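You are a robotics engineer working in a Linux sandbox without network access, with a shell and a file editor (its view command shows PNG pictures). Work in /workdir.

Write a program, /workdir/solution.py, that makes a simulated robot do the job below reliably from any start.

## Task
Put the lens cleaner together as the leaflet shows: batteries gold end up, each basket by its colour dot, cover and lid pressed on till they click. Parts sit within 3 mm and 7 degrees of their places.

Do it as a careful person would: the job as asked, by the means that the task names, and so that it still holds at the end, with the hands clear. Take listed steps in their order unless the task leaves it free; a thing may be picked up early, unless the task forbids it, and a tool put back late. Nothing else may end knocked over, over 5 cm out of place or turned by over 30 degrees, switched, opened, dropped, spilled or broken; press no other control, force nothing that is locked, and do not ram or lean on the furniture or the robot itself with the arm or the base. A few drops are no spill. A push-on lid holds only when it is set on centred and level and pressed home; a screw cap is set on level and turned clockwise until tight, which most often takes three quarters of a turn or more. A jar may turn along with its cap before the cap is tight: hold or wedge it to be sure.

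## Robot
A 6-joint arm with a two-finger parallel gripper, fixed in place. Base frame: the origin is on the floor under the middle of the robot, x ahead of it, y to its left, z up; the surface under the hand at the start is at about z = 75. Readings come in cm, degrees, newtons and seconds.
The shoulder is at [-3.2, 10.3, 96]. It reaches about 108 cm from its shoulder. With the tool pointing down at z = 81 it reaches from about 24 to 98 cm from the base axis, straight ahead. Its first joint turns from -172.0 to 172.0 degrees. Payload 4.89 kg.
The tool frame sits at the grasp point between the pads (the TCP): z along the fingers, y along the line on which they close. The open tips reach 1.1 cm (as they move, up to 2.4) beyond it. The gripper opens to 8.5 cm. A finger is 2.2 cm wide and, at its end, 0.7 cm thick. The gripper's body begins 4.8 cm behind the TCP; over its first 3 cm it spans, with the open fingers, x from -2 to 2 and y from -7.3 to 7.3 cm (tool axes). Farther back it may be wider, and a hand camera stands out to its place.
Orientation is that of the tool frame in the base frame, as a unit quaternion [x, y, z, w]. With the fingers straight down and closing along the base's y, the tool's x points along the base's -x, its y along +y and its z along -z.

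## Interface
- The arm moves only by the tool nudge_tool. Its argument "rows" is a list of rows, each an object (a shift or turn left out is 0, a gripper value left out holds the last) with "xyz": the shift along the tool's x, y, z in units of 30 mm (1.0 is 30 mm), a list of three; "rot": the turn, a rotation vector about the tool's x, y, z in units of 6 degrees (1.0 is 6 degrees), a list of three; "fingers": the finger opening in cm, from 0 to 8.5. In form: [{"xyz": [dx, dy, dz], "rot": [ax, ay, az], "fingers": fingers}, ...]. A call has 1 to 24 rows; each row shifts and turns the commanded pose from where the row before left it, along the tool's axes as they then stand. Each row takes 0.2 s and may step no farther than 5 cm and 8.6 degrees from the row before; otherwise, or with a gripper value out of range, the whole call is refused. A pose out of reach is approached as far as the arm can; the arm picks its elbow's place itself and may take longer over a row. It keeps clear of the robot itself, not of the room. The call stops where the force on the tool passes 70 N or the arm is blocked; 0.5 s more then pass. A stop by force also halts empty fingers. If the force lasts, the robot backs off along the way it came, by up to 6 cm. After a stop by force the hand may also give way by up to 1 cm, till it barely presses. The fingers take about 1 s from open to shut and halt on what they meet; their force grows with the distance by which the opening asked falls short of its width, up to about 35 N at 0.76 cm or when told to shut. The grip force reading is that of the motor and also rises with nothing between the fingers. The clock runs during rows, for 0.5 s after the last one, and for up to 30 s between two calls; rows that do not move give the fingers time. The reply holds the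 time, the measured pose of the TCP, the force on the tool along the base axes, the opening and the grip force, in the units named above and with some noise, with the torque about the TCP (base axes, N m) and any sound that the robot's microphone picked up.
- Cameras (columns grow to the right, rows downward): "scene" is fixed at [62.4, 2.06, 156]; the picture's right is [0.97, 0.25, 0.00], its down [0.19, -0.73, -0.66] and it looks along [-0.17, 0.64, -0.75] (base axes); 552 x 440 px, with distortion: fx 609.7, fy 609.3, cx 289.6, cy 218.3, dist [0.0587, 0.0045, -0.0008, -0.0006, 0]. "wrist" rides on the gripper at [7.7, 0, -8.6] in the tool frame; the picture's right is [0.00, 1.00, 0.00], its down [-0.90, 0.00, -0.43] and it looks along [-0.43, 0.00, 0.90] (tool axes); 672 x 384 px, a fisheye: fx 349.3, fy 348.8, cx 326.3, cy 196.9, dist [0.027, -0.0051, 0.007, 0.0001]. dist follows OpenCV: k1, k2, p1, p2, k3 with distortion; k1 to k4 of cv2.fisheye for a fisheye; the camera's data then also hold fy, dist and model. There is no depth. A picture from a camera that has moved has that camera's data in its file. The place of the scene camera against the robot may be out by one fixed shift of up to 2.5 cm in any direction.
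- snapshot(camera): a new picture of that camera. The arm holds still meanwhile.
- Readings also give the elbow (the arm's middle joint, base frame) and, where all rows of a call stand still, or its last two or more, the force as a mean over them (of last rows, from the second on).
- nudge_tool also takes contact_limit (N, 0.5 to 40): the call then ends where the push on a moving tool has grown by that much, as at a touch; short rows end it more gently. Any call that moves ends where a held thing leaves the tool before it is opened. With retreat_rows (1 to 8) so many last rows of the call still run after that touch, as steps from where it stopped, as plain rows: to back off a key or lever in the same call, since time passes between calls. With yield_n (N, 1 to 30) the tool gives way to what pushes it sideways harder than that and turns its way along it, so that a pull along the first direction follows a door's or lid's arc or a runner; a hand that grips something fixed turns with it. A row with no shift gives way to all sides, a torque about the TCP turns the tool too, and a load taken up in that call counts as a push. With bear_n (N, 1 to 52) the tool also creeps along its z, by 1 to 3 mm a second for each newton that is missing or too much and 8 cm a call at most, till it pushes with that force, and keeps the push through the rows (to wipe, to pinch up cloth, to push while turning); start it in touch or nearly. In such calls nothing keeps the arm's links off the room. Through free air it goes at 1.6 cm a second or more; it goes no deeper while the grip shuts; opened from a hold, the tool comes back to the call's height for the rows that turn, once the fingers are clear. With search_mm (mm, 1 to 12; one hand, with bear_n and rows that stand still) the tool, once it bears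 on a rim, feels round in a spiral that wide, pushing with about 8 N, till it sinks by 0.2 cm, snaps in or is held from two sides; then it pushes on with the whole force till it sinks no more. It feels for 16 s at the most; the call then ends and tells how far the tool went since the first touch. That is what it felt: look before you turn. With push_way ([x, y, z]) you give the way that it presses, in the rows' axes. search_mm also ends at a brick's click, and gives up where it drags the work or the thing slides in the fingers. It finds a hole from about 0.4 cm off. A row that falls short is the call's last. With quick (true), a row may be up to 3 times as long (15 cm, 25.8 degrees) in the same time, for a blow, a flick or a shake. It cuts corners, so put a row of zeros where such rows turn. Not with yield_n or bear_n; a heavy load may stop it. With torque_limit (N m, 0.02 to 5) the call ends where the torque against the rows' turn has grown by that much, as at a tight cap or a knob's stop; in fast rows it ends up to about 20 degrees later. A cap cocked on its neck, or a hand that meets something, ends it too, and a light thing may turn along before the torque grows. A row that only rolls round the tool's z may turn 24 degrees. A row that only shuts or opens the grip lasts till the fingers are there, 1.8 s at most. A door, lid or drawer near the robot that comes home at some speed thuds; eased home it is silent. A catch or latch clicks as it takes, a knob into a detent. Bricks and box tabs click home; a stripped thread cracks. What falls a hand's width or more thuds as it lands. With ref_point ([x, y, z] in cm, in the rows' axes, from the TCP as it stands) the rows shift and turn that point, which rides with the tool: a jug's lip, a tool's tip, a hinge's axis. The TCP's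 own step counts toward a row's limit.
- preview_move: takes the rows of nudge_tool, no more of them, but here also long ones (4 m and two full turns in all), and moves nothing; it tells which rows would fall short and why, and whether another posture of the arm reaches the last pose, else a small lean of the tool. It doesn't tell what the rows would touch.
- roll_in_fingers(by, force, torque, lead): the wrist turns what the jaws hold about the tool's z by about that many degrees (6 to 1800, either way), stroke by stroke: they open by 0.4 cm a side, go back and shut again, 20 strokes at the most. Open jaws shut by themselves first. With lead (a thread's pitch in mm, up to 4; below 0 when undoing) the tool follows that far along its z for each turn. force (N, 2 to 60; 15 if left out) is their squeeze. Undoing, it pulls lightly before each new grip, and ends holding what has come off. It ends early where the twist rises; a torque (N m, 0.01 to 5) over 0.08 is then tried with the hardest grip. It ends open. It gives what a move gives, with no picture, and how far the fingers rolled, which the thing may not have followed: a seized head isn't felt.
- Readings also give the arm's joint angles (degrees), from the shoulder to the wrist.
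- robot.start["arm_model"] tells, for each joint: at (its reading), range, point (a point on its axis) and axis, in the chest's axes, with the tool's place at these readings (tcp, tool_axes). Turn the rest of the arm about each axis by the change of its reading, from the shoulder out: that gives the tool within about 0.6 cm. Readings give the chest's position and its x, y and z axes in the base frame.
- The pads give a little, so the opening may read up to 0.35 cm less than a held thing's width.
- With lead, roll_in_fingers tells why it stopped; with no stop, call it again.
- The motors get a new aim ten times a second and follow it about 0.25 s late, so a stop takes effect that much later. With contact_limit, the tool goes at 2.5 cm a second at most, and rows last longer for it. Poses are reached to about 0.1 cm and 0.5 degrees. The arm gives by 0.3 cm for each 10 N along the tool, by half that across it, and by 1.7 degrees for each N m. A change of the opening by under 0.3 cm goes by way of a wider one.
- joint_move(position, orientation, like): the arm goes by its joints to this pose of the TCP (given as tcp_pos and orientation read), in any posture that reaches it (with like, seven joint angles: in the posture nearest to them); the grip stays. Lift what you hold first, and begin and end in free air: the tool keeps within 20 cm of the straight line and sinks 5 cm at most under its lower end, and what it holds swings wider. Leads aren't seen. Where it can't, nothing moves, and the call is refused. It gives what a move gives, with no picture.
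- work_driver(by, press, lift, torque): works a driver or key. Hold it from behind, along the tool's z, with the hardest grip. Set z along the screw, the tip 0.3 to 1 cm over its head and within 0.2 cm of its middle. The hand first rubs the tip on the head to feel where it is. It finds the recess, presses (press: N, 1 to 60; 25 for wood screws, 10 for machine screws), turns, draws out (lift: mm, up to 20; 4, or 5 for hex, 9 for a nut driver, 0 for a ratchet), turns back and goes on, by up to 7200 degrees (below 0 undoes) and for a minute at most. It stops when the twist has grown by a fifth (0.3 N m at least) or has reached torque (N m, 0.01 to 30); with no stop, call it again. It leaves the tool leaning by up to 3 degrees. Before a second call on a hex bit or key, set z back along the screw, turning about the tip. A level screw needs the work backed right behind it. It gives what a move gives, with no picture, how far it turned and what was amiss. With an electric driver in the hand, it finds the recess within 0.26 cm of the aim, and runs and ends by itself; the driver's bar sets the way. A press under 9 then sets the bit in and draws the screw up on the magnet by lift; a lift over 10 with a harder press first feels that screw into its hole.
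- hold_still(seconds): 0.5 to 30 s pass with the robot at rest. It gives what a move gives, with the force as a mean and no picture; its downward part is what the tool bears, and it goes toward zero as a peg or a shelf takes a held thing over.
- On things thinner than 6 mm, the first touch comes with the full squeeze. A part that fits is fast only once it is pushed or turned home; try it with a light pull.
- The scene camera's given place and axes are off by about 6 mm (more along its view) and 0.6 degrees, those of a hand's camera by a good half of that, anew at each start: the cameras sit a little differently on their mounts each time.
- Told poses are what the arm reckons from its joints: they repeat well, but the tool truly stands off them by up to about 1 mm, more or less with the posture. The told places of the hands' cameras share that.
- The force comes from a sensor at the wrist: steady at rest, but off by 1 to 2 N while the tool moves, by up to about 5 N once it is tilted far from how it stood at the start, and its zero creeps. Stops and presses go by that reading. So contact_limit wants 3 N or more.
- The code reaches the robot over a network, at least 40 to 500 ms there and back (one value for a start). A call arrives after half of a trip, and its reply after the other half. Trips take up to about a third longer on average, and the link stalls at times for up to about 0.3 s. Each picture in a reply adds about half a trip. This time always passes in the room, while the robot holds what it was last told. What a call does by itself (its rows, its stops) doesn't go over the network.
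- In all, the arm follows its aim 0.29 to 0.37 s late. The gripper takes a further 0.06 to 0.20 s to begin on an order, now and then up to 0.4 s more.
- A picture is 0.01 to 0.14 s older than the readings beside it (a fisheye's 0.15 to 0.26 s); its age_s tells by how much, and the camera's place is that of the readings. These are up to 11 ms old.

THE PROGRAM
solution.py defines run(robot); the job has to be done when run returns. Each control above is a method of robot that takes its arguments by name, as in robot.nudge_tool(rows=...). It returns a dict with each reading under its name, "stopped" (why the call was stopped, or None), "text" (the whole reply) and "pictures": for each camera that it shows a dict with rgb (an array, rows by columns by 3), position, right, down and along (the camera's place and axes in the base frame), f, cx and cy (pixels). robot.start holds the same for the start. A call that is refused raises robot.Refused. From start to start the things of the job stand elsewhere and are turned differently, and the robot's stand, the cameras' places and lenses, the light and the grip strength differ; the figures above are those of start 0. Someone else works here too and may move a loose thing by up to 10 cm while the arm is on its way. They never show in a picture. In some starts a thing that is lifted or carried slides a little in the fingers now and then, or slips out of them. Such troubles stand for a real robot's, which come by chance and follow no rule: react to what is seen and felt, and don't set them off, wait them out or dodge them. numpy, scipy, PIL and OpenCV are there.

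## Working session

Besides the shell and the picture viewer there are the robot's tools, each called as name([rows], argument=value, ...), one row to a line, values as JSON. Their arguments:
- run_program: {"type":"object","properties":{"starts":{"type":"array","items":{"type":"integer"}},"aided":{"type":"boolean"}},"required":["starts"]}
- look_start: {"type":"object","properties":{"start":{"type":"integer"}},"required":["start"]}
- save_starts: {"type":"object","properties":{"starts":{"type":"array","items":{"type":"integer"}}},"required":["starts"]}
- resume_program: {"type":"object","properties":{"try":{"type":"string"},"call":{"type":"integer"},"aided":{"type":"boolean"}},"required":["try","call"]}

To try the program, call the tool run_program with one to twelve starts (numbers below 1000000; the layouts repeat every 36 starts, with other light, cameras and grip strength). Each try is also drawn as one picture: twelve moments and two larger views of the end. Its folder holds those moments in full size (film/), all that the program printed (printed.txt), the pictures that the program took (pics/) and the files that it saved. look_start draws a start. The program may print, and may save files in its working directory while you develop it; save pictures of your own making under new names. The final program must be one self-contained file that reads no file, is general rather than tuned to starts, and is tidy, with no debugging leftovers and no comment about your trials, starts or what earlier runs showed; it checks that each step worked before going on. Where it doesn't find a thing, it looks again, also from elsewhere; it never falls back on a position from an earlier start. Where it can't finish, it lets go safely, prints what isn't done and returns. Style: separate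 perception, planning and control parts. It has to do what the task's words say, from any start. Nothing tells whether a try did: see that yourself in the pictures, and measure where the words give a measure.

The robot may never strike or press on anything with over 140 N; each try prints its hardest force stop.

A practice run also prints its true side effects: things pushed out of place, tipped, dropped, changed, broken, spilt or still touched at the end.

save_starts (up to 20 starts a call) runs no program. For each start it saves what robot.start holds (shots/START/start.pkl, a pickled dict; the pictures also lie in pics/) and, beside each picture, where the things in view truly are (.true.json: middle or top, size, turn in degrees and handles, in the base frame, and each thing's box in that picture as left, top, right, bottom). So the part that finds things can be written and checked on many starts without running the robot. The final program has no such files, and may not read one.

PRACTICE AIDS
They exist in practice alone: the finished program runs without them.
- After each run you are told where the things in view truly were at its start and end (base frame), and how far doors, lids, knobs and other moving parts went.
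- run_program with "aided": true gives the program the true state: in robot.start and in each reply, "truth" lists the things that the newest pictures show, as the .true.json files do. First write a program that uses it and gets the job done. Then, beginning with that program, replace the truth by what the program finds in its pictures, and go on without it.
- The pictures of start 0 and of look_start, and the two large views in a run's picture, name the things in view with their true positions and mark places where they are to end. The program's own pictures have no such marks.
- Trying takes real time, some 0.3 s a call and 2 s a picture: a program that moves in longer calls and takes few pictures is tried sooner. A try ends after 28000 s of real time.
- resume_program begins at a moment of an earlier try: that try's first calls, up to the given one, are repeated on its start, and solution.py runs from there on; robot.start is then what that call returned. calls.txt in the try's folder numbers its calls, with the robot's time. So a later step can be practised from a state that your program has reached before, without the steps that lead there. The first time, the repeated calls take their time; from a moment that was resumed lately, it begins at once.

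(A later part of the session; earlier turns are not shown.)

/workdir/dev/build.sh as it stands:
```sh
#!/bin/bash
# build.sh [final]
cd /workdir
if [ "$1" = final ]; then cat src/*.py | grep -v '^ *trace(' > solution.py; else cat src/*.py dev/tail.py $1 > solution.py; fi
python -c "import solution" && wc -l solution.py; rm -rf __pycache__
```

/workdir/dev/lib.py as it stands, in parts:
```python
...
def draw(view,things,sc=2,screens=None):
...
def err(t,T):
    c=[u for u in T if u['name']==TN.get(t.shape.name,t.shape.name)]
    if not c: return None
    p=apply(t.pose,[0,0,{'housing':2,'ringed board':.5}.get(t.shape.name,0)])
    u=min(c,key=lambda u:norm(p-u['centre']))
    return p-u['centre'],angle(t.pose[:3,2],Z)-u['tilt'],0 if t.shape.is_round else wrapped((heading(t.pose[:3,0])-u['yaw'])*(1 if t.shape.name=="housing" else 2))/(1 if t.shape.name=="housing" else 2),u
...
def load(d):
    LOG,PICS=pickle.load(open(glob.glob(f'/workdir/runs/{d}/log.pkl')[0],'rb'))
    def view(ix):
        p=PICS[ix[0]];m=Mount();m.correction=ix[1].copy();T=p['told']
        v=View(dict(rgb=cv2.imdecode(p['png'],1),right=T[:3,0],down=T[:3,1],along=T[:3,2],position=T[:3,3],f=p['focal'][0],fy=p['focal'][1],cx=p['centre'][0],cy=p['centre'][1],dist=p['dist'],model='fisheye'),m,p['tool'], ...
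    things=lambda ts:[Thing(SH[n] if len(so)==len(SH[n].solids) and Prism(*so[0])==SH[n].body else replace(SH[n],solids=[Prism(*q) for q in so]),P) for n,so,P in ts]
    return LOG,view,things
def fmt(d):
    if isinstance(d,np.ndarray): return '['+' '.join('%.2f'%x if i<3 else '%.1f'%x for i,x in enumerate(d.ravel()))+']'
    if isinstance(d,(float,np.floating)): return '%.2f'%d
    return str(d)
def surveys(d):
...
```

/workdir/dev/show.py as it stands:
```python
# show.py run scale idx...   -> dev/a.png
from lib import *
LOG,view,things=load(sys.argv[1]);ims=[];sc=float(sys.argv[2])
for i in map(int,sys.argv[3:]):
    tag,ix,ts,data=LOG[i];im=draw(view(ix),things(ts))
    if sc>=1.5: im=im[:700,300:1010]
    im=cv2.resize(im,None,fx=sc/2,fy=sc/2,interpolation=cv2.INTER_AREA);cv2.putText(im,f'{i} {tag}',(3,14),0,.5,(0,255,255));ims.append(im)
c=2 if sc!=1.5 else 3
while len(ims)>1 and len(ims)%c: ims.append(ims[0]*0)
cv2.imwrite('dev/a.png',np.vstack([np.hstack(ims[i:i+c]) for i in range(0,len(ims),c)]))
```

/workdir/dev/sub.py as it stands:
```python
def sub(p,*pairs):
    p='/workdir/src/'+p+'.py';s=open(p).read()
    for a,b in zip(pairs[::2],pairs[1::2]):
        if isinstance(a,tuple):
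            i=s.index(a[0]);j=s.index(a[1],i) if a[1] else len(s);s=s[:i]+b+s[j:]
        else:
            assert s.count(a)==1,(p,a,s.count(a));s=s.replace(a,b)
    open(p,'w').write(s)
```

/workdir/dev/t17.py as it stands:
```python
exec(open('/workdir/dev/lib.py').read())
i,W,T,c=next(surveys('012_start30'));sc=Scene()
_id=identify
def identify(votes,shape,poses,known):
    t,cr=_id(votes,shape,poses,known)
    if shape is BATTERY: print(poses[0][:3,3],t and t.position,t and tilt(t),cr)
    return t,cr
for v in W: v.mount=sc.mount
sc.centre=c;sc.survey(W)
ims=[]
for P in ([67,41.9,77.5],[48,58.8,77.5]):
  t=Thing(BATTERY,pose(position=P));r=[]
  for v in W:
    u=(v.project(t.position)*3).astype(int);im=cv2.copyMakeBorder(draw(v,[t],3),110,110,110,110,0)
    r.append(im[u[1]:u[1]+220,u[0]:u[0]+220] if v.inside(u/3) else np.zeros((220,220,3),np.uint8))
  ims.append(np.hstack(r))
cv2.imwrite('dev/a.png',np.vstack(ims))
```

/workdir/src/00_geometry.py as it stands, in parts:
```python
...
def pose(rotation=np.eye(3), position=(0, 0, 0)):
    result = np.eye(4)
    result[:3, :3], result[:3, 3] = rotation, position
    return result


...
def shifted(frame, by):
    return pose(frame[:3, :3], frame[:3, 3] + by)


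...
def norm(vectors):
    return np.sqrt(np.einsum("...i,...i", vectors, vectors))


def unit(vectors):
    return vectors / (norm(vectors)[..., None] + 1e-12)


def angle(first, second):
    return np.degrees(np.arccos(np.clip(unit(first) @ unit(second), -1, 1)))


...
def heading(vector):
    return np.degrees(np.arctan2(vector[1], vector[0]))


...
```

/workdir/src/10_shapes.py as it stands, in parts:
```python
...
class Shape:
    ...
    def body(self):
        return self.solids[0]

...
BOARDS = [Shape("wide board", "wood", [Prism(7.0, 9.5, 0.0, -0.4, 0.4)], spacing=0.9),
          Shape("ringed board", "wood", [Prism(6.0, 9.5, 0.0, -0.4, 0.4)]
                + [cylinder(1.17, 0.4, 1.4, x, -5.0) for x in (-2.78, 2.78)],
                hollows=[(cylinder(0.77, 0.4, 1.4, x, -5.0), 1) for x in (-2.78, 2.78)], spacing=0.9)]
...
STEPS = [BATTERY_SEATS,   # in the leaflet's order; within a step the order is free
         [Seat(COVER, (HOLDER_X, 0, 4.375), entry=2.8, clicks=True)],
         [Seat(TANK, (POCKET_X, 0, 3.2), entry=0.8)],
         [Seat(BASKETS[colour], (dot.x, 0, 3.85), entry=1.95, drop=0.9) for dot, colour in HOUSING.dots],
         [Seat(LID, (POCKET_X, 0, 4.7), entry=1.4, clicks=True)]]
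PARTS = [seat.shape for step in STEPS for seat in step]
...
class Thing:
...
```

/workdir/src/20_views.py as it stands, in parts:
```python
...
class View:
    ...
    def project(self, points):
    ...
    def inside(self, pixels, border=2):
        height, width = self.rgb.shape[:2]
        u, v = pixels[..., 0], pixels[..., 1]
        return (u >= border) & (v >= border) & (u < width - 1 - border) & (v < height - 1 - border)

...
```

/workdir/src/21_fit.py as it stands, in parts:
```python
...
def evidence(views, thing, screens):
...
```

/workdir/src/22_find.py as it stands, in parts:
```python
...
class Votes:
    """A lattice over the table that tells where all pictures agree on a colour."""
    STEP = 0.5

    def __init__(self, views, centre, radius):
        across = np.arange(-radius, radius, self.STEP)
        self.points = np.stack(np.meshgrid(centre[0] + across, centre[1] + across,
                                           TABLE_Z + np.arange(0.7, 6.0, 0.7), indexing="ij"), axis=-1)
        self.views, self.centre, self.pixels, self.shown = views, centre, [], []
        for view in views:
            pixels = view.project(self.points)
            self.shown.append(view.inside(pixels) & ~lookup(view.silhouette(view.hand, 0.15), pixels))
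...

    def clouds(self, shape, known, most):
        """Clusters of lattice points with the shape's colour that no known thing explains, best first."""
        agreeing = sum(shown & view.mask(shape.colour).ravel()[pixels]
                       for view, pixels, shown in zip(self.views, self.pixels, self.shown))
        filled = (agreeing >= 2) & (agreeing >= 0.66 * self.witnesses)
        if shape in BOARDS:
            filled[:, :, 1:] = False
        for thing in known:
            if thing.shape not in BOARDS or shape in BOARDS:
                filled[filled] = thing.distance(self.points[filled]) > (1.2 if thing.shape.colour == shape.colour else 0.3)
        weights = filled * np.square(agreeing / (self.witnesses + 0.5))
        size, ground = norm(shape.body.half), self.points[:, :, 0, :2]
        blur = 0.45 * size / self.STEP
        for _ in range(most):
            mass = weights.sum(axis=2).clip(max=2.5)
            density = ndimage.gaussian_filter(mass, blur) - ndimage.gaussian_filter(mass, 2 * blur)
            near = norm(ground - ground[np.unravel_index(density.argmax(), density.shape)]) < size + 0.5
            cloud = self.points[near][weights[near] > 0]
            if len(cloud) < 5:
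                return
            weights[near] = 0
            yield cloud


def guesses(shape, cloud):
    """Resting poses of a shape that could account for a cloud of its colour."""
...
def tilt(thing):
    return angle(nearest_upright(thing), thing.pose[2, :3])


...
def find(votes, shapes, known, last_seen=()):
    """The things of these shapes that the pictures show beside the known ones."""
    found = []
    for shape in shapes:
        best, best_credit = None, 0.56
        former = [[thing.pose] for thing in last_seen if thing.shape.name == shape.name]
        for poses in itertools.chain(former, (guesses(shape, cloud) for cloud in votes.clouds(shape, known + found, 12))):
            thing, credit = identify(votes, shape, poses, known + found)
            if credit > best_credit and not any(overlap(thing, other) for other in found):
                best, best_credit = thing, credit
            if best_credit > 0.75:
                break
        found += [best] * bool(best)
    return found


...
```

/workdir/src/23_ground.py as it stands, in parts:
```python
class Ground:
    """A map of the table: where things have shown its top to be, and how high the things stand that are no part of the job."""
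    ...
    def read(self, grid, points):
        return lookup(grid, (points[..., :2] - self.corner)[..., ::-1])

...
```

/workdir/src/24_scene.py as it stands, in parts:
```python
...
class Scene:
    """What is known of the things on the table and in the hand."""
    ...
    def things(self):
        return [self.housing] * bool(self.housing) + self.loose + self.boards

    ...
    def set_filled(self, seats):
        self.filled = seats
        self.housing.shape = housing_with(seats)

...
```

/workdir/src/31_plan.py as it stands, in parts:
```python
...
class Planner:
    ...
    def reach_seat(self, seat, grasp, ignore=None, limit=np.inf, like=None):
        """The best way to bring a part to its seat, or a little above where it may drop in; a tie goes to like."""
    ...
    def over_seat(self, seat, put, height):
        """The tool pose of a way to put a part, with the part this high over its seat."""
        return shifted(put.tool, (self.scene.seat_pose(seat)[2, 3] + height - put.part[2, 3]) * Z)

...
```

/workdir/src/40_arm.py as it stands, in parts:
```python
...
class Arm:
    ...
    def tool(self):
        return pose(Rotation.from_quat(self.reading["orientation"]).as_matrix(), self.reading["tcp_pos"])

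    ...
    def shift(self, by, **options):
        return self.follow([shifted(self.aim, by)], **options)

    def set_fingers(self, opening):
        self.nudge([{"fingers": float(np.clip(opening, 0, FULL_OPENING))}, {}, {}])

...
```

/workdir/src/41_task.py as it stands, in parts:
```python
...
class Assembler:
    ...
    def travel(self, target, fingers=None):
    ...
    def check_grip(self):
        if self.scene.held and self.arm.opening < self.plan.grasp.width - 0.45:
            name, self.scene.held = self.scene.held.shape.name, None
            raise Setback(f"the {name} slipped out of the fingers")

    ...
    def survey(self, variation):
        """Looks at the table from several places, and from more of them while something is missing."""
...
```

View /workdir/dev/a.png

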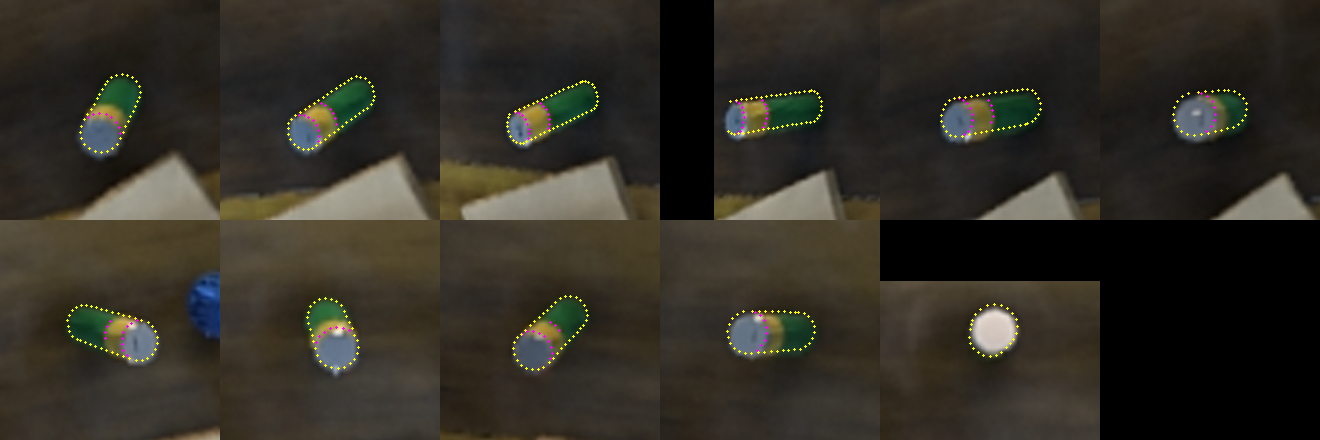

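```bash
cd /workdir; cat > /tmp/e.py <<'E'
exec(open('dev/sub.py').read())
sub('22_find',
'''    def clouds(self, shape, known, most):
        """Clusters of lattice points with the shape's colour that no known thing explains, best first."""
''','''    def clouds(self, shape, known, quorum, smallest):
        """Clusters of lattice points with the shape's colour that no known thing explains, best first."""
''','(agreeing >= 0.66 * self.witnesses)','(agreeing >= quorum * self.witnesses)',
'for _ in range(most):','for _ in range(self.MOST_CLOUDS):','len(cloud) < 5','len(cloud) < smallest',
'    STEP = 0.5\n','    STEP, MOST_CLOUDS = 0.5, 10\n',
'''        for poses in itertools.chain(former, (guesses(shape, cloud) for cloud in votes.clouds(shape, known + found, 12))):
''','''        fresh = (guesses(shape, cloud) for quorum, smallest in ((0.66, 5), (0.4, 3))
                 for cloud in votes.clouds(shape, known + found, quorum, smallest))
        for poses in itertools.chain(former, fresh):
''')
E
python /tmp/e.py; python dev/t17.py;  OMP_NUM_THREADS=1 python dev/t15.py '012_*' '011_start1*'
cat > dev/inj_drop.py <<'E'

_line_up = Assembler.line_up
Assembler.MOST_SETBACKS = 14
def line_up(self, seat):
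    done = self.__dict__.setdefault("dropped", [])
    if not done: self.rng = np.random.default_rng(int(self.robot.start["pictures"]["wrist"]["rgb"].sum()))
    if seat not in done:
        done.append(seat)
        put = self.planner.reach_seat(seat, self.grasp)
        if self.rng.random() < 0.6 and put.tool is not None:
            back = unit((self.arm.aim[:3, 3] - put.tool[:3, 3]) * [1, 1, 0]) * self.rng.uniform(0.5, 4.5)
            top = max(s.top for s in self.scene.housing.shape.solids) + 0.8
            self.travel(shifted(self.planner.over_seat(seat, put, top - seat.place[2] - seat.shape.body.bottom), back))
            w = self.arm.opening
            self.arm.set_fingers(w + 1.0); self.arm.shift(5 * Z); self.arm.set_fingers(w - 1.0)
            self.check_grip()
    return _line_up(self, seat)
Assembler.line_up = line_up
E
dev/build.sh dev/inj_drop.py
```

```text
[66.649 42.265 77.81 ] [67.196 41.978 77.374] 0.5640979096628338 0.8866315234596799
[47.795 58.573 77.81 ] [48.102 58.912 77.34 ] 0.10833921377843486 0.8040792386597712
battery [(0.75, '20'), (0.77, '012/6'), (0.77, '011/16'), (0.78, '35')] false [0.28, 0.3, 0.3]
battery cover [(0.76, '33'), (0.78, '29'), (0.78, '012/29'), (0.79, '012/22')] false [0.36, 0.47, 0.54]
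rinsing tank [(0.84, '012/22'), (0.85, '012/29'), (0.86, '29'), (0.86, '012/34')] false [0.44]
red basket [(0.04, '012/19'), (0.14, '011/18'), (0.46, '33'), (0.54, '012/34')] false [0.13, 0.14, 0.15]
blue basket [(0.09, '13'), (0.55, '33'), (0.55, '33'), (0.69, '012/29')] false [0.47, 0.5, 0.5]
tank lid [(0.85, '011/11'), (0.86, '012/26'), (0.88, '7'), (0.88, '33')] false []
wide board [(0.72, '011/16'), (0.72, '011/16'), (0.73, '29'), (0.73, '29')] false [0.45, 0.55, 0.55]
ringed board [(0.68, '7'), (0.68, '7'), (0.68, '29'), (0.68, '29')] false [0.51, 0.53, 0.53]
housing [(0.82, '7'), (0.82, '011/13'), (0.83, '012/24'), (0.84, '13')] false [0.13, 0.15, 0.21]
time 6.8294673065344496 13.457146644592285
1930 solution.py
```

run_program(starts=[36,38,39,41,44,45], aided=true)

```text
start 36: the program ran to its end; ended at 1125 s after 451 calls; force stops 0; side effects: none; picture: runs/013_start36/film.png
truly, at the start (base frame, cm): lens cleaner housing middle [49.9, 49.3, 77.0], turned 32.0 degrees; green battery middle [55.5, 66.6, 77.5], turned -50.0 degrees; green battery middle [70.9, 58.6, 77.5], turned -150.0 degrees; rinsing tank middle [33.5, 66.0, 77.0], turned 81.0 degrees; red lens basket middle [39.9, 64.1, 77.2], turned -11.0 degrees; blue lens basket middle [45.5, 66.2, 77.2], turned -41.0 degrees; battery cover middle [75.5, 47.3, 77.2], turned 115.0 degrees; tank lid middle [50.1, 75.4, 76.5], turned -73.0 degrees; first lens cleaner parts board middle [42.9, 68.5, 75.4], turned -41.0 degrees
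truly, at the end (base frame, cm): lens cleaner housing middle [49.1, 49.4, 77.0], turned 34.0 degrees; rinsing tank middle [47.3, 48.3, 78.2], turned 34.0 degrees; battery cover middle [52.3, 51.6, 79.4], turned -147.0 degrees; tank lid middle [47.3, 48.3, 79.7], turned -146.0 degrees; second lens cleaner parts board middle [64.9, 44.7, 75.9], turned -43.0 degrees; first lens cleaner parts board middle [42.9, 68.5, 75.4], turned -41.0 degrees; pump head middle [85.0, 43.4, 99.8], slid to -0.0 (shut 0.0, open 1.3); screw pump middle [85.1, 43.3, 86.5], turned -38.0 degrees; lens solution bottle middle [85.1, 43.3, 85.6], turned -38.0 degrees; lens cleaner leaflet middle [63.8, 85.0, 88.3], turned -49.0 degrees; funnel middle [40.3, 86.9, 78.1], turned -5.0 degrees; blue flip lid middle [87.2, 65.4, 83.7], turned to -0.0 degrees (shut 0.0, open 150.0)
truly, parts that move: pump head slides from 0 (shut) to 13 (open) mm: -0 at the start, -0 to -0 on the way, -0 at the end; pink flip lid turns from 0 (shut) to 150 (open) degrees: -0 at the start, -0 to -0 on the way, -0 at the end; blue flip lid turns from 0 (shut) to 150 (open) degrees: -0 at the start, -0 to -0 on the way, -0 at the end; blue flip lid turns from 0 (shut) to 150 (open) degrees: -0 at the start, -0 to -0 on the way, -0 at the end; blue flip lid turns from 0 (shut) to 150 (open) degrees: -0 at the start, -0 to -0 on the way, -0 at the end; top desk drawer slides from 0 (shut) to 390 (open) mm: 0 at the start, 0 to 0 on the way, 0 at the end
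Setback: the battery slipped out of the fingers.
Setback: the battery is not in sight.
Setback: the battery is not where it was.
Setback: the rinsing tank slipped out of the fingers.
Setback: the blue basket slipped out of the fingers.
Setback: the red basket slipped out of the fingers.
Setback: the tank lid slipped out of the fingers.
Setback: the housing is not in sight.
Setback: the housing is not in sight.
Setback: the housing is not in sight.
Setback: the housing is not in sight.
Setback: the tank lid is not in sight.
The lens cleaner is put together.

start 38: the program ran to its end; ended at 2026 s after 689 calls; force stops 0; side effects: none; picture: runs/013_start38/film.png
truly, at the start (base frame, cm): lens cleaner housing middle [49.2, 51.7, 77.0], turned -124.0 degrees; green battery middle [67.1, 35.1, 77.5], turned -120.0 degrees; green battery middle [73.6, 55.4, 77.5], turned 144.0 degrees; rinsing tank middle [38.0, 58.3, 76.8], turned -94.0 degrees; red lens basket middle [34.2, 68.7, 77.2], turned 123.0 degrees; blue lens basket middle [39.9, 69.7, 77.2], turned 91.0 degrees; battery cover middle [56.4, 61.1, 76.6], turned -98.0 degrees; tank lid middle [48.9, 69.7, 76.6], turned 126.0 degrees; second lens cleaner parts board middle [58.9, 42.2, 75.9], turned -53.0 degrees
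truly, at the end (base frame, cm): lens cleaner housing middle [49.2, 51.7, 77.0], turned -124.0 degrees; rinsing tank middle [50.4, 53.5, 78.2], turned -125.0 degrees; red lens basket middle [51.2, 54.6, 78.8], turned 109.0 degrees; blue lens basket middle [49.5, 52.2, 78.8], turned 55.0 degrees; battery cover middle [47.1, 48.5, 79.4], turned -125.0 degrees; tank lid middle [61.8, 44.3, 77.8], turned 60.0 degrees; pump head middle [85.0, 43.4, 99.8], slid to -0.0 (shut 0.0, open 1.3); screw pump middle [85.1, 43.3, 86.5], turned -38.0 degrees; second lens cleaner parts board middle [58.9, 42.2, 75.9], turned -53.0 degrees; lens solution bottle middle [85.1, 43.3, 85.6], turned -38.0 degrees; blue flip lid middle [87.2, 65.4, 83.7], turned to -0.0 degrees (shut 0.0, open 150.0); bottle cap middle [87.2, 65.4, 82.4], turned -35.0 degrees; blue flip lid middle [92.2, 61.7, 83.7], turned to -0.0 degrees (shut 0.0, open 150.0); bottle cap middle [92.2, 61.7, 82.4], turned -70.0 degrees; blue-capped travel bottle middle [87.2, 65.4, 79.0], turned -35.0 degrees; blue-capped travel bottle middle [92.2, 61.7, 79.0], turned -70.0 degrees
truly, parts that move: pump head slides from 0 (shut) to 13 (open) mm: -0 at the start, -0 to -0 on the way, -0 at the end; blue flip lid turns from 0 (shut) to 150 (open) degrees: -0 at the start, -0 to -0 on the way, -0 at the end; blue flip lid turns from 0 (shut) to 150 (open) degrees: -0 at the start, -0 to -0 on the way, -0 at the end; blue flip lid turns from 0 (shut) to 150 (open) degrees: -0 at the start, -0 to -0 on the way, -0 at the end; pink flip lid turns from 0 (shut) to 150 (open) degrees: -0 at the start, -0 to -0 on the way, -0 at the end
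Setback: the battery slipped out of the fingers.
Setback: the battery slipped out of the fingers.
Setback: the blue basket slipped out of the fingers.
Setback: the tank lid slipped out of the fingers.
Not done: tank lid.

start 39: the program ran to its end; ended at 1019 s after 473 calls; force stops 0; side effects: none; picture: runs/013_start39/film.png
truly, at the start (base frame, cm): lens cleaner housing middle [64.5, 67.7, 77.0], turned 34.0 degrees; green battery middle [76.3, 56.4, 78.3], turned -65.0 degrees; green battery middle [66.6, 35.3, 77.5], turned 33.0 degrees; rinsing tank middle [55.7, 49.0, 76.2], turned 144.0 degrees; red lens basket middle [39.4, 68.5, 76.4], turned 171.0 degrees; blue lens basket middle [49.6, 66.0, 77.2], turned -48.0 degrees; battery cover middle [79.2, 51.7, 77.4], turned 176.0 degrees; tank lid middle [54.2, 75.2, 76.6], turned -180.0 degrees
truly, at the end (base frame, cm): lens cleaner housing middle [64.5, 67.7, 77.0], turned 35.0 degrees; rinsing tank middle [62.9, 66.5, 78.2], turned -145.0 degrees; battery cover middle [67.7, 69.9, 79.4], turned -146.0 degrees; tank lid middle [62.9, 66.5, 79.7], turned -145.0 degrees; first lens cleaner parts board middle [49.6, 75.5, 75.4], turned -45.0 degrees; second lens cleaner parts board middle [72.9, 53.6, 75.9], turned -60.0 degrees; lens cleaner leaflet middle [75.2, 91.6, 88.3], turned -39.0 degrees; pump head middle [92.0, 50.5, 99.8], slid to -0.0 (shut 0.0, open 1.3); screw pump middle [92.2, 50.3, 86.5], turned -38.0 degrees; lens solution bottle middle [92.2, 50.3, 85.6], turned -38.0 degrees; funnel middle [47.4, 94.0, 78.1], turned -5.0 degrees; blue flip lid middle [99.3, 68.7, 83.7], turned to -0.0 degrees (shut 0.0, open 150.0); bottle cap middle [99.3,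 68.7, 82.4], turned -70.0 degrees
truly, parts that move: pump head slides from 0 (shut) to 13 (open) mm: -0 at the start, -0 to -0 on the way, -0 at the end; blue flip lid turns from 0 (shut) to 150 (open) degrees: -0 at the start, -0 to -0 on the way, -0 at the end; blue flip lid turns from 0 (shut) to 150 (open) degrees: -0 at the start, -0 to -0 on the way, -0 at the end; blue flip lid turns from 0 (shut) to 150 (open) degrees: -0 at the start, -0 to -0 on the way, -0 at the end; middle desk drawer slides from 0 (shut) to 390 (open) mm: 0 at the start, 0 to 0 on the way, 0 at the end
Setback: the battery slipped out of the fingers.
Setback: the battery slipped out of the fingers.
Setback: the battery slipped out of the fingers.
Setback: the battery cover slipped out of the fingers.
Setback: the rinsing tank slipped out of the fingers.
Setback: the housing is not in sight.
Setback: the housing is not in sight.
Setback: the housing is not in sight.
Setback: the housing is not in sight.
Setback: the housing is not in sight.
Setback: the red basket slipped out of the fingers.
Setback: the blue basket slipped out of the fingers.
Setback: the blue basket slipped out of the fingers.
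The lens cleaner is put together.

start 41: the program ran to its end; ended at 671 s after 401 calls; force stops 0; side effects: none; picture: runs/013_start41/film.png
truly, at the start (base frame, cm): lens cleaner housing middle [63.7, 52.7, 77.0], turned 137.0 degrees; green battery middle [82.4, 34.3, 77.5], turned 91.0 degrees; green battery middle [76.3, 61.5, 77.5], turned -86.0 degrees; rinsing tank middle [45.3, 61.0, 76.2], turned 129.0 degrees; red lens basket middle [46.6, 68.2, 77.2], turned 28.0 degrees; blue lens basket middle [57.7, 61.8, 77.2], turned -49.0 degrees; battery cover middle [73.1, 56.6, 76.6], turned 18.0 degrees; tank lid middle [64.3, 70.2, 76.6], turned 151.0 degrees
truly, at the end (base frame, cm): lens cleaner housing middle [63.7, 52.7, 77.0], turned 137.0 degrees; green battery middle [60.3, 54.7, 78.1], turned 101.0 degrees; green battery middle [61.6, 56.0, 78.1], turned -9.0 degrees; rinsing tank middle [45.3, 61.0, 76.2], turned 129.0 degrees; red lens basket middle [46.6, 68.2, 77.2], turned 28.0 degrees; blue lens basket middle [57.7, 61.8, 77.2], turned -49.0 degrees; battery cover middle [73.1, 56.6, 76.6], turned 18.0 degrees; tank lid middle [64.3, 70.2, 76.6], turned 151.0 degrees; first lens cleaner parts board middle [55.6, 67.2, 75.4], turned -48.0 degrees; second lens cleaner parts board middle [79.1, 46.1, 75.9], turned -45.0 degrees; funnel middle [54.5, 86.9, 78.1], turned -5.0 degrees; lens cleaner leaflet middle [83.3, 82.4, 88.3], turned -46.0 degrees; pump head middle [99.1, 43.4, 99.8], slid to -0.0 (shut 0.0, open 1.3)
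truly, parts that move: blue flip lid turns from 0 (shut) to 150 (open) degrees: -0 at the start, -0 to -0 on the way, -0 at the end; pump head slides from 0 (shut) to 13 (open) mm: -0 at the start, -0 to -0 on the way, -0 at the end; blue flip lid turns from 0 (shut) to 150 (open) degrees: -0 at the start, -0 to -0 on the way, -0 at the end; blue flip lid turns from 0 (shut) to 150 (open) degrees: -0 at the start, -0 to -0 on the way, -0 at the end
Setback: the battery slipped out of the fingers.
Setback: the battery slipped out of the fingers.
Setback: the battery is not where it was.
Setback: the battery is not to be seen on its seat.
Setback: the battery is not in sight.
Setback: the battery is not in sight.
Setback: the battery is not in sight.
Setback: the battery is not in sight.
Setback: the battery is not in sight.
Setback: the battery is not in sight.
Setback: the battery is not in sight.
Setback: the battery is not in sight.
Setback: the battery is not in sight.
Setback: the battery is not in sight.
Setback: the battery is not in sight.
Not done: battery, battery cover, rinsing tank, red basket, blue basket, tank lid.

start 44: the program ran to its end; ended at 839 s after 435 calls; force stops 0; side effects: none; picture: runs/013_start44/film.png
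truly, at the start (base frame, cm): lens cleaner housing middle [65.5, 46.6, 77.0], turned -64.0 degrees; green battery middle [50.8, 63.0, 78.3], turned 121.0 degrees; green battery middle [70.1, 57.5, 77.5], turned -54.0 degrees; rinsing tank middle [53.4, 39.9, 76.2], turned -87.0 degrees; red lens basket middle [46.3, 65.4, 76.4], turned 148.0 degrees; blue lens basket middle [48.8, 54.3, 77.2], turned 74.0 degrees; battery cover middle [75.5, 33.0, 77.4], turned -59.0 degrees; tank lid middle [59.5, 64.7, 76.6], turned -44.0 degrees; second lens cleaner parts board middle [74.6, 32.0, 75.9], turned -36.0 degrees; pump head middle [95.6, 32.8, 99.8], slid to -0.0 (shut 0.0, open 1.3); screw pump middle [95.7, 32.7, 86.5], turned -38.0 degrees
truly, at the end (base frame, cm): lens cleaner housing middle [65.5, 46.6, 77.0], turned -64.0 degrees; rinsing tank middle [63.0, 47.4, 79.0], turned -65.0 degrees; red lens basket middle [46.3, 65.4, 76.4], turned 148.0 degrees; blue lens basket middle [48.8, 54.3, 77.2], turned 74.0 degrees; battery cover middle [67.2, 43.2, 79.4], turned -64.0 degrees; tank lid middle [59.5, 64.7, 76.6], turned -44.0 degrees; first lens cleaner parts board middle [55.0, 59.9, 75.4], turned -44.0 degrees; lens cleaner leaflet middle [77.1, 72.7, 88.3], turned -40.0 degrees; funnel middle [50.9, 76.3, 78.1], turned -5.0 degrees; second lens cleaner parts board middle [74.6, 32.0, 75.9], turned -36.0 degrees; pump head middle [95.6, 32.8, 99.8], slid to -0.0 (shut 0.0, open 1.3); blue flip lid middle [97.8, 54.8, 83.7], turned to -0.0 degrees (shut 0.0, open 150.0); screw pump middle [95.7, 32.7, 86.5], turned -38.0 degrees; bottle cap middle [97.8, 54.8, 82.4], turned -35.0 degrees
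truly, parts that move: pump head slides from 0 (shut) to 13 (open) mm: -0 at the start, -0 to -0 on the way, -0 at the end; pink flip lid turns from 0 (shut) to 150 (open) degrees: -0 at the start, -0 to -0 on the way, -0 at the end; blue flip lid turns from 0 (shut) to 150 (open) degrees: -0 at the start, -0 to -0 on the way, -0 at the end; blue flip lid turns from 0 (shut) to 150 (open) degrees: -0 at the start, -0 to -0 on the way, -0 at the end; blue flip lid turns from 0 (shut) to 150 (open) degrees: -0 at the start, -0 to -0 on the way, -0 at the end; top desk drawer slides from 0 (shut) to 390 (open) mm: 0 at the start, 0 to 0 on the way, 0 at the end
Setback: the battery slipped out of the fingers.
Setback: the rinsing tank slipped out of the fingers.
Setback: the housing is not in sight.
Setback: the housing is not in sight.
Setback: the housing is not in sight.
Setback: the housing is not in sight.
Setback: the housing is not in sight.
Setback: the housing is not in sight.
Setback: the housing is not in sight.
Setback: the housing is not in sight.
Setback: the housing is not in sight.
Setback: the housing is not in sight.
Setback: the housing is not in sight.
Setback: the housing is not in sight.
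Setback: the housing is not in sight.
Not done: rinsing tank, red basket, blue basket, tank lid.

start 45: the program ran to its end; ended at 595 s after 248 calls; force stops 0; side effects: none; picture: runs/013_start45/film.png
truly, at the start (base frame, cm): lens cleaner housing middle [53.1, 42.2, 77.0], turned -16.0 degrees; green battery middle [72.8, 56.6, 77.5], turned -178.0 degrees; green battery middle [48.7, 52.6, 78.3], turned 166.0 degrees; rinsing tank middle [62.4, 53.7, 76.2], turned -43.0 degrees; red lens basket middle [41.7, 47.0, 76.4], turned -99.0 degrees; blue lens basket middle [49.0, 59.8, 77.2], turned 127.0 degrees; battery cover middle [82.8, 47.2, 76.6], turned -122.0 degrees; tank lid middle [58.5, 62.0, 76.6], turned 76.0 degrees; first lens cleaner parts board middle [49.6, 61.4, 75.4], turned -45.0 degrees; funnel middle [47.4, 79.9, 78.1], turned -5.0 degrees
truly, at the end (base frame, cm): lens cleaner housing middle [53.1, 42.2, 77.0], turned -16.0 degrees; rinsing tank middle [51.0, 42.8, 78.2], turned -16.0 degrees; battery cover middle [56.7, 41.1, 79.4], turned 164.0 degrees; tank lid middle [51.0, 42.8, 79.7], turned -16.0 degrees; first lens cleaner parts board middle [49.6, 61.4, 75.4], turned -45.0 degrees; second lens cleaner parts board middle [70.4, 34.3, 75.9], turned -49.0 degrees; pump head middle [92.0, 36.4, 99.8], slid to -0.0 (shut 0.0, open 1.3); screw pump middle [92.2, 36.2, 86.5], turned -38.0 degrees; funnel middle [47.4, 79.9, 78.1], turned -5.0 degrees; lens cleaner leaflet middle [75.8, 76.1, 88.3], turned -49.0 degrees; lens solution bottle middle [92.2, 36.2, 85.6], turned -38.0 degrees
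truly, parts that move: pump head slides from 0 (shut) to 13 (open) mm: -0 at the start, -0 to -0 on the way, -0 at the end; pink flip lid turns from 0 (shut) to 150 (open) degrees: -0 at the start, -0 to -0 on the way, -0 at the end; blue flip lid turns from 0 (shut) to 150 (open) degrees: -0 at the start, -0 to -0 on the way, -0 at the end; blue flip lid turns from 0 (shut) to 150 (open) degrees: -0 at the start, -0 to -0 on the way, -0 at the end; blue flip lid turns from 0 (shut) to 150 (open) degrees: -0 at the start, -0 to -0 on the way, -0 at the end; middle desk drawer slides from 0 (shut) to 390 (open) mm: 0 at the start, 0 to 0 on the way, 0 at the end
Setback: the battery slipped out of the fingers.
Setback: the rinsing tank slipped out of the fingers.
Setback: the tank lid slipped out of the fingers.
Setback: the tank lid is not where it was.
The lens cleaner is put together.
```

```bash
cd /workdir; python dev/sum.py '013_*' | sed -E "s/ped out of the fingers/slip/g; s/survey[0-9]+-\[[^]]*\]-2 ?/./g; s/ousing is not in sight/noH/g; s/attery is not in sight/noB/g" | cut -c1-900; cat > dev/t18.py <<'E'
# t18 run surveyindex shape : candidates in that survey, with picture
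exec(open('/workdir/dev/lib.py').read())
ims=[]
_id=identify
def identify(votes,shape,poses,known):
    t,cr=_id(votes,shape,poses,known)
    if t and shape.name==name and norm(t.position-h.position)<10:
        print('  ',poses[0][:3,3],t.position,'%.0f %.0f %.2f'%(tilt(t),heading(t.pose[:3,0]),cr),evidence(votes.views,t,[]))
    return t,cr
seats=[s for st in STEPS for s in st]
for a in sys.argv[1:]:
    d,k,name=a.split(':');LOG,view,things=load(d)
    i,W,T,c=[s for s in surveys(d) if s[0]>=int(k)][0];sc=Scene();sc.mount=W[0].mount
    h=[things(l[2])[0] for l in LOG[:i] if l[2] and l[2][0][0]=='housing'][-1]
    if T and T[0].shape.name=='housing': h=Thing(T[0].shape,h.pose)
    P=[s for s in surveys(d) if s[0]<i and s[2][0].shape.name=='housing'][-1]
    sc.housing=h;sc.set_filled([s for s in seats if any(abs(q.x-s.place[0])+abs(q.y-s.place[1])+abs(q.top-s.place[2]-s.shape.body.top)<.01 for q in h.shape.solids)])
    sc.boards=[t for t in P[2] if t.shape in BOARDS];sc.loose=[t for t in P[2] if t.shape in PARTS];sc.centre=c;sc.ground=Ground(P[1],c,P[2])
    print(a,i);sc.survey(W);TT=sum([w.truth for w in W],[])
    print('   ->',bool(sc.housing),len(sc.filled),[s.name for s in sc.missing],[(t.shape.name,err(t,TT)[0].round(2),round(err(t,TT)[1])) for t in sc.things if t.shape not in BOARDS and norm(t.position-h.position)<9 and err(t,TT)]);r=[]
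    for v in W[:6]:
        u=(v.project(h.position+3*Z)*1.5).astype(int);im=cv2.copyMakeBorder(draw(v,sc.things,1.5),110,110,110,110,0)
        r.append(im[u[1]:u[1]+220,u[0]:u[0]+220] if v.inside(u/1.5) else np.zeros((220,220,3),np.uint8))
    ims.append(np.hstack(r))
cv2.imwrite('dev/a.png',np.vstack(ims))
E
```

```text
013_start36 | 17 green 0.1 | 35 green !!44 slip ..!!72 noB low-conf89:0.43 !!90 ry is not where it was .| 122 green 0.0 | 140 slate 1.2 1.3 S(0.52 0.1) | 172 mint !!181 slip | 199 mint -0.2 low-conf212:0.57 | 217 blue !!226 slip | 244 red !!253 slip | 271 blue -0.0 | 289 red>T c20 t45/45 held2(0.1 3) | 304 red c7 t25/65 -0.1 low-conf322:0.54 | 324 teal c4 t30/35 !!333 slip ..!!361 noH ..!!389 noH ..!!417 noH ..!!445 noH ..!!473 nk lid is not in sight .low-conf502:0.53 | 504 teal held2(0.1 6) -0.2
013_start38 | 17 green !!26 slip | 44 green 0.0 | 62 green>T c21 t11/0 held2(0.1 3) | 80 green c8 t35/55 !!90 slip | 108 green 0.0 | 126 slate 1.2 -0.0 | 154 mint -0.0 | 172 red -0.1 | 190 blue !!199 slip | 217 blue c4 t27/8 -0.0 | 235 teal !!244 slip | 267 teal>T c6 t10/0 held2(0.1 4) | 288 teal>T c21 t45/45 | 306 teal>T c8 t45/45 | 329 teal>T c20 t45/45 | 352 teal>T c8 t45/45 | 375 teal>T c20 t46/45 | 398 teal>T c8 t45/45 | 421 teal>T c20 t45/45 | 444 teal>T c8 t45/45 | 467 teal>T c20 t45/45 | 490 teal>T c8 t45/45 | 513 teal>T c20 t45/45 | 536 teal>T c8 t45/45 | 559 teal>T c20 t45/45 | 582 teal>T c8 t45/45 | 605 teal>T c20 t45/45 | 624 teal>T c8 t45/45 | 647 teal>T c20 t45/45 | 670 teal>T c8 t45/45 | 693 teal>T c20 t45/45 | 716 teal>T c8 t45/45 | 739 teal>T c20 t45/45
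013_start39 | 21 green !!30 slip | 48 green 0.0 | 66 green !!75 slip | 94 green c12 t29/65 STOP99(the held thing left the  z87) !!100 slip | 118 green>T c24 t25/25 low125:0.41 | 137 green c8 t35/55 0.0 | 155 slate !!164 slip | 182 slate>T c17 t16/16 | 199 slate c3 t45/45 1.2 held2(0.0 3) 1.3 S(0.12 0.0) | 231 mint !!240 slip ..!!268 noH ..!!296 noH ..!!324 noH ..!!352 noH ..!!380 noH | 398 mint -0.1 | 416 red !!425 slip | 443 red -0.0 | 461 blue STOP465(the held thing left the  z83) !!466 slip | 484 blue !!493 slip | 511 blue c8 t15/65 0.0 low-seat525:0.56 | 529 teal 0.2
013_start41 | 17 green !!26 slip | 44 green 0.1 | 62 green !!71 slip low-conf87:0.08 !!88 ry is not where it was | 106 green>T c19 t0/0 | 120 green c11 t25/65 held2(0.4 12) 1.8 held2(0.2 6) 1.7 S(0.30 1.5) low-seat145:0.41 !!146 to be seen on its seat ..!!174 noB ..!!202 noB ..!!230 noB ..!!258 noB ..!!286 noB ..!!314 noB ..!!342 noB ..!!370 noB ..!!398 noB ..!!426 noB ..!!454 noB
013_start44 | 17 green -0.1 | 35 green !!44 slip | 66 green>T c21 t13/0 | 80 green c8 t25/65 0.0 | 98 slate 0.0 | 119 mint !!128 slip ..!!156 noH ..!!184 noH ..!!212 noH ..!!240 noH ..!!268 noH ..!!296 noH ..!!324 noH ..!!352 noH ..!!380 noH ..!!408 noH ..!!436 noH ..!!464 noH ..!!492 noH
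013_start45 | 19 green !!28 slip | 46 green 0.0 | 64 green -0.0 | 82 slate 0.1 | 103 mint !!112 slip .| 143 mint -0.0 | 161 red 0.0 | 179 blue -0.0 | 197 teal !!206 slip low-conf222:0.51 | 226 teal>T c23 t45/45 low-conf239:0.49 !!240 id is not where it was | 259 teal>T c9 t35/55 held1(0.1 0) | 274 teal held2(0.1 1) 0.0
```

```bash
cd /workdir; python dev/t18.py 013_start36:334:housing 013_start39:241:housing 013_start44:129:housing 013_start41:147:battery 013_start36:45:battery 2>&1 | sed 's/np.float64//g; s/\([0-9]\.[0-9][0-9]\)[0-9]*/\1/g'
```

```text
013_start36:334:housing 347
   [49.15 49.49 74.85] [49.05 49.45 74.71] 1 34 0.47 Evidence(edges=(0.62), colour=(0.77), vivid=(0.36), samples=1385)
   [48.75  47.22 75.   ] [48.77 47.05 74.47] 1 -12 0.12 Evidence(edges=(0.32), colour=(0.39), vivid=(0.18), samples=1376)
   [48.21 47.37 75.   ] [48.08  48.29 74.08 ] 0 25 0.17 Evidence(edges=(0.32), colour=(0.49), vivid=(0.27), samples=1330)
   -> False 6 ['tank lid'] []
013_start39:241:housing 254
   [64.55 67.79 74.96] [64.50 67.74 74.91] 0 35 0.53 Evidence(edges=(0.72), colour=(0.73), vivid=(0.32), samples=1457)
   [65.32  67.84 75.   ] [64.50 67.74 74.91] 0 35 0.53 Evidence(edges=(0.72), colour=(0.73), vivid=(0.32), samples=1457)
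   [64.66 68.40 75.   ] [64.50 67.74 74.91] 0 35 0.53 Evidence(edges=(0.72), colour=(0.73), vivid=(0.32), samples=1457)
   -> False 3 ['rinsing tank', 'red basket', 'blue basket', 'tank lid'] []
013_start44:129:housing 142
   [65.46 46.65 74.93] [65.49 46.61 74.98] 0 -63 0.45 Evidence(edges=(0.68), colour=(0.75), vivid=(0.22), samples=1420)
   [66.35 49.41 75.   ] [66.93 49.5  74.36] 0 56 0.15 Evidence(edges=(0.28), colour=(0.64), vivid=(0.20), samples=1341)
   [66.40 41.55 75.   ] [65.81 41.44 74.89] 0 -144 0.10 Evidence(edges=(0.25), colour=(0.37), vivid=(0.13), samples=1363)
   [66.54 49.67 75.   ] [66.36 50.19 74.26] 0 110 0.13 Evidence(edges=(0.29), colour=(0.56), vivid=(0.15), samples=1394)
   [66.72 41.64 75.   ] [66.36 41.55 76.11] 0 -137 0.10 Evidence(edges=(0.28), colour=(0.37), vivid=(0.12), samples=1367)
   -> False 3 ['rinsing tank', 'red basket', 'blue basket', 'tank lid'] []
013_start41:147:battery 160
   -> True 1 ['battery'] [('housing', array([-0.02,  0.01,  0.  ]), 0)]
013_start36:45:battery 58
   [52.77 54.94 77.81 ] [52.99 55.06 76.41] 4 14 0.49 Evidence(edges=(0.51), colour=(0.31), vivid=(0.25), samples=323)
   [53.00 55.18  77.81 ] [52.57 54.59 76.45] 13 19 0.51 Evidence(edges=(0.43), colour=(0.22), vivid=(0.18), samples=388)
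   -> True 1 ['battery'] [('housing', array([-0.04, -0.05,  0.  ]), 0)]
```

View /workdir/dev/a.png

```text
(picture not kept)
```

```bash
cd /workdir; cat > dev/t19.py <<'E'
from lib import *
LOG,view,things=load(sys.argv[1])
for i in range(int(sys.argv[2]),int(sys.argv[3])):
    tag,ix,ts,data=LOG[i]
    if ts and tag!='survey' and ts[0][0]!='housing':
        t=things(ts)[0];r=err(t,view(ix).truth);print(i,tag,t.shape.colour,'tilt %.0f'%angle(t.pose[:3,2],Z),r and (r[0].round(2),r[3]['tilt']),fmt(data[1]))
    elif tag in('plan','SETBACK','lowered','searched'): print(i,tag,*map(fmt,data))
E
python dev/t19.py 013_start38 258 345; echo; python dev/t19.py 013_start45 220 275; echo;  python dev/t19.py 013_start41 85 147; python dev/show.py 013_start38 1 260 286 304 322 2>&1 | tail -1
```

```text
261 confirm teal tilt 10 (array([-0.05, -0.09,  0.02]), 168) (0.59, 0.61, 0.99, 103)
263 confirm teal tilt 170 (array([-0.01,  0.02,  0.01]), 168) (0.63, 0.64, 1.0, 204)
265 confirm teal tilt 10 (array([-0.06, -0.08, -0.  ]), 168) (0.6, 0.62, 0.99, 103)
267 plan tank lid False 5.80 6.90 10.31 0.00
270 gripped teal tilt 11 (array([ 0.04,  0.09, -0.  ]), 166) (0.38, 0.4, 1.0, 86)
273 held2 teal tilt 3 (array([ 0.03,  0.06, -0.07]), 177) [0.24 0.37 0.70]
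279 confirm teal tilt 180 (array([0.03, 0.12, 0.02]), 180) (0.69, 0.71, 0.94, 185)
282 confirm teal tilt 0 (array([ 0.09,  0.1 , -0.  ]), 180) (0.79, 0.82, 0.97, 104)
285 confirm teal tilt 180 (array([ 0.03,  0.08, -0.  ]), 180) (0.7, 0.72, 0.94, 185)
288 plan tank lid False 20.52 6.90 45.34 45.00
291 gripped teal tilt 180 (array([-0.08,  0.1 , -0.01]), 180) (0.69, 0.72, 0.98, 81)
294 held1 teal tilt 90 (array([-0.06,  0.05, -0.08]), 90) [0.61 0.71 0.73]
301 confirm teal tilt 90 (array([0.  , 0.01, 0.04]), 90) (0.8, 0.83, 0.99, 104)
304 confirm teal tilt 90 (array([-0.03,  0.04,  0.02]), 90) (0.76, 0.8, 0.84, 104)
306 plan tank lid False 7.78 6.90 44.93 45.00
309 gripped teal tilt 90 (array([-0.02,  0.06, -0.08]), 90) (0.68, 0.77, 0.78, 80)
313 held1 teal tilt 0 (array([ 0.04,  0.07, -0.  ]), 180) [0.71 0.82 0.85]
320 confirm teal tilt 180 (array([-0.06,  0.08,  0.02]), 180) (0.69, 0.71, 0.97, 185)
323 confirm teal tilt 0 (array([-0.03,  0.11, -0.01]), 180) (0.67, 0.69, 0.96, 104)
326 confirm teal tilt 180 (array([-0.06,  0.1 , -0.02]), 180) (0.73, 0.75, 0.96, 185)
329 plan tank lid False 20.40 6.90 45.12 45.00
332 gripped teal tilt 180 (array([ 0.07,  0.05, -0.02]), 180) (0.7, 0.74, 0.95, 81)
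336 held0 teal tilt 90 (array([-0.01,  0.04, -0.08]), 90) [0.65 0.70 0.72]
343 confirm teal tilt 90 (array([-0.  ,  0.09,  0.04]), 90) (0.8, 0.83, 0.99, 104)

222 confirm teal tilt 180 (array([-0.06, -0.06,  0.01]), 180) (0.51, 0.53, 0.99, 165)
224 confirm teal tilt 180 (array([-0.07,  0.01, -0.01]), 180) (0.59, 0.73, 0.66, 200)
226 plan tank lid False 23.05 6.90 45.21 45.00
229 gripped teal tilt 180 (array([ 0.01, -0.  , -0.02]), 180) (0.7, 0.74, 0.82, 161)
233 held0 teal tilt 90 (array([-0.01, -0.02, -0.1 ]), 91) [0.54 0.60 0.50]
239 confirm teal tilt 90 (array([-0.07, -0.  ,  0.04]), 90) (0.49, 0.74, 0.53, 104)
240 SETBACK the tank lid is not where it was
257 confirm teal tilt 90 (array([ 0.07,  0.05, -0.01]), 90) (0.65, 0.67, 1.0, 96)
259 plan tank lid False 9.00 6.90 35.27 55.00
262 gripped teal tilt 90 (array([ 0.02,  0.04, -0.02]), 90) (0.71, 0.75, 0.94, 71)
266 held1 teal tilt 0 (array([-0.02,  0.03, -0.08]), 1) [0.64 0.76 0.77]
272 confirm teal tilt 0 (array([ 0.  , -0.09,  0.01]), 0) (0.76, 0.8, 0.97, 87)
274 plan tank lid True 1.29 4.10 0.23 0.00

87 confirm green tilt 90 (array([-3.83, -4.67, -0.02]), 90) (0.08, 0.14, 0.44, 63)
88 SETBACK the battery is not where it was
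104 confirm green tilt 90 (array([ 0.06,  0.  , -0.03]), 90) (0.7, 0.74, 0.97, 75)
106 plan battery False 18.70 1.40 0.03 0.00
109 gripped green tilt 90 (array([ 0.03,  0.01, -0.03]), 90) (0.66, 0.73, 0.88, 40)
112 held0 green tilt 90 (array([-0.04,  0.02, -0.08]), 90) [0.62 0.64 0.60]
118 confirm green tilt 90 (array([ 0.03, -0.05, -0.05]), 90) (0.71, 0.74, 0.98, 72)
120 plan battery True 11.48 1.40 25.00 65.00
123 gripped green tilt 90 (array([ 0.01, -0.02, -0.05]), 90) (0.45, 0.62, 0.63, 50)
127 held2 green tilt 12 (array([0.29, 0.33, 0.14]), 1) [0.47 0.58 0.63]
131 lowered [0.00 0.01 3.59 0.1 0.0 -0.1] 1.80
134 held2 green tilt 6 (array([ 0.07,  0.06, -0.04]), 8) [0.39 0.46 0.59]
138 lowered [0.00 -0.05 3.50 0.1 0.2 -0.0] 1.80
141 searched [-0.22 -0.20 1.45 -0.6 0.0 0.5]
145 seated green tilt 0 (array([ 0.11,  0.08, -0.11]), 0) (0.41, 0.57, 0.8, 12)
146 SETBACK the battery is not to be seen on its seat
TypeError: 'NoneType' object is not subscriptable
```

```bash
cd /workdir; cat > dev/crop.py <<'E'
# crop.py run:idx ... -> crops round the first thing, raw over drawn
from lib import *
A=[];C={}
for a in sys.argv[1:]:
    if ':' in a: d,a=a.split(':')
    LOG,view,things=C.setdefault(d,load(d));tag,ix,ts,data=LOG[int(a)];v=view(ix);T=things(ts)[:1]
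    u=(v.project(T[0].position)*1.2).astype(int);r=[]
    for tt in ([],T):
        im=cv2.copyMakeBorder(draw(v,tt,1.2),110,110,110,110,0)[max(u[1],0):,max(u[0],0):][:220,:220];r.append(im)
    A.append(np.vstack(r))
cv2.imwrite('dev/a.png',np.hstack(A))
E
python dev/crop.py 013_start38:261 279 282 301 304 013_start45:239
```

```text
(no output)
```

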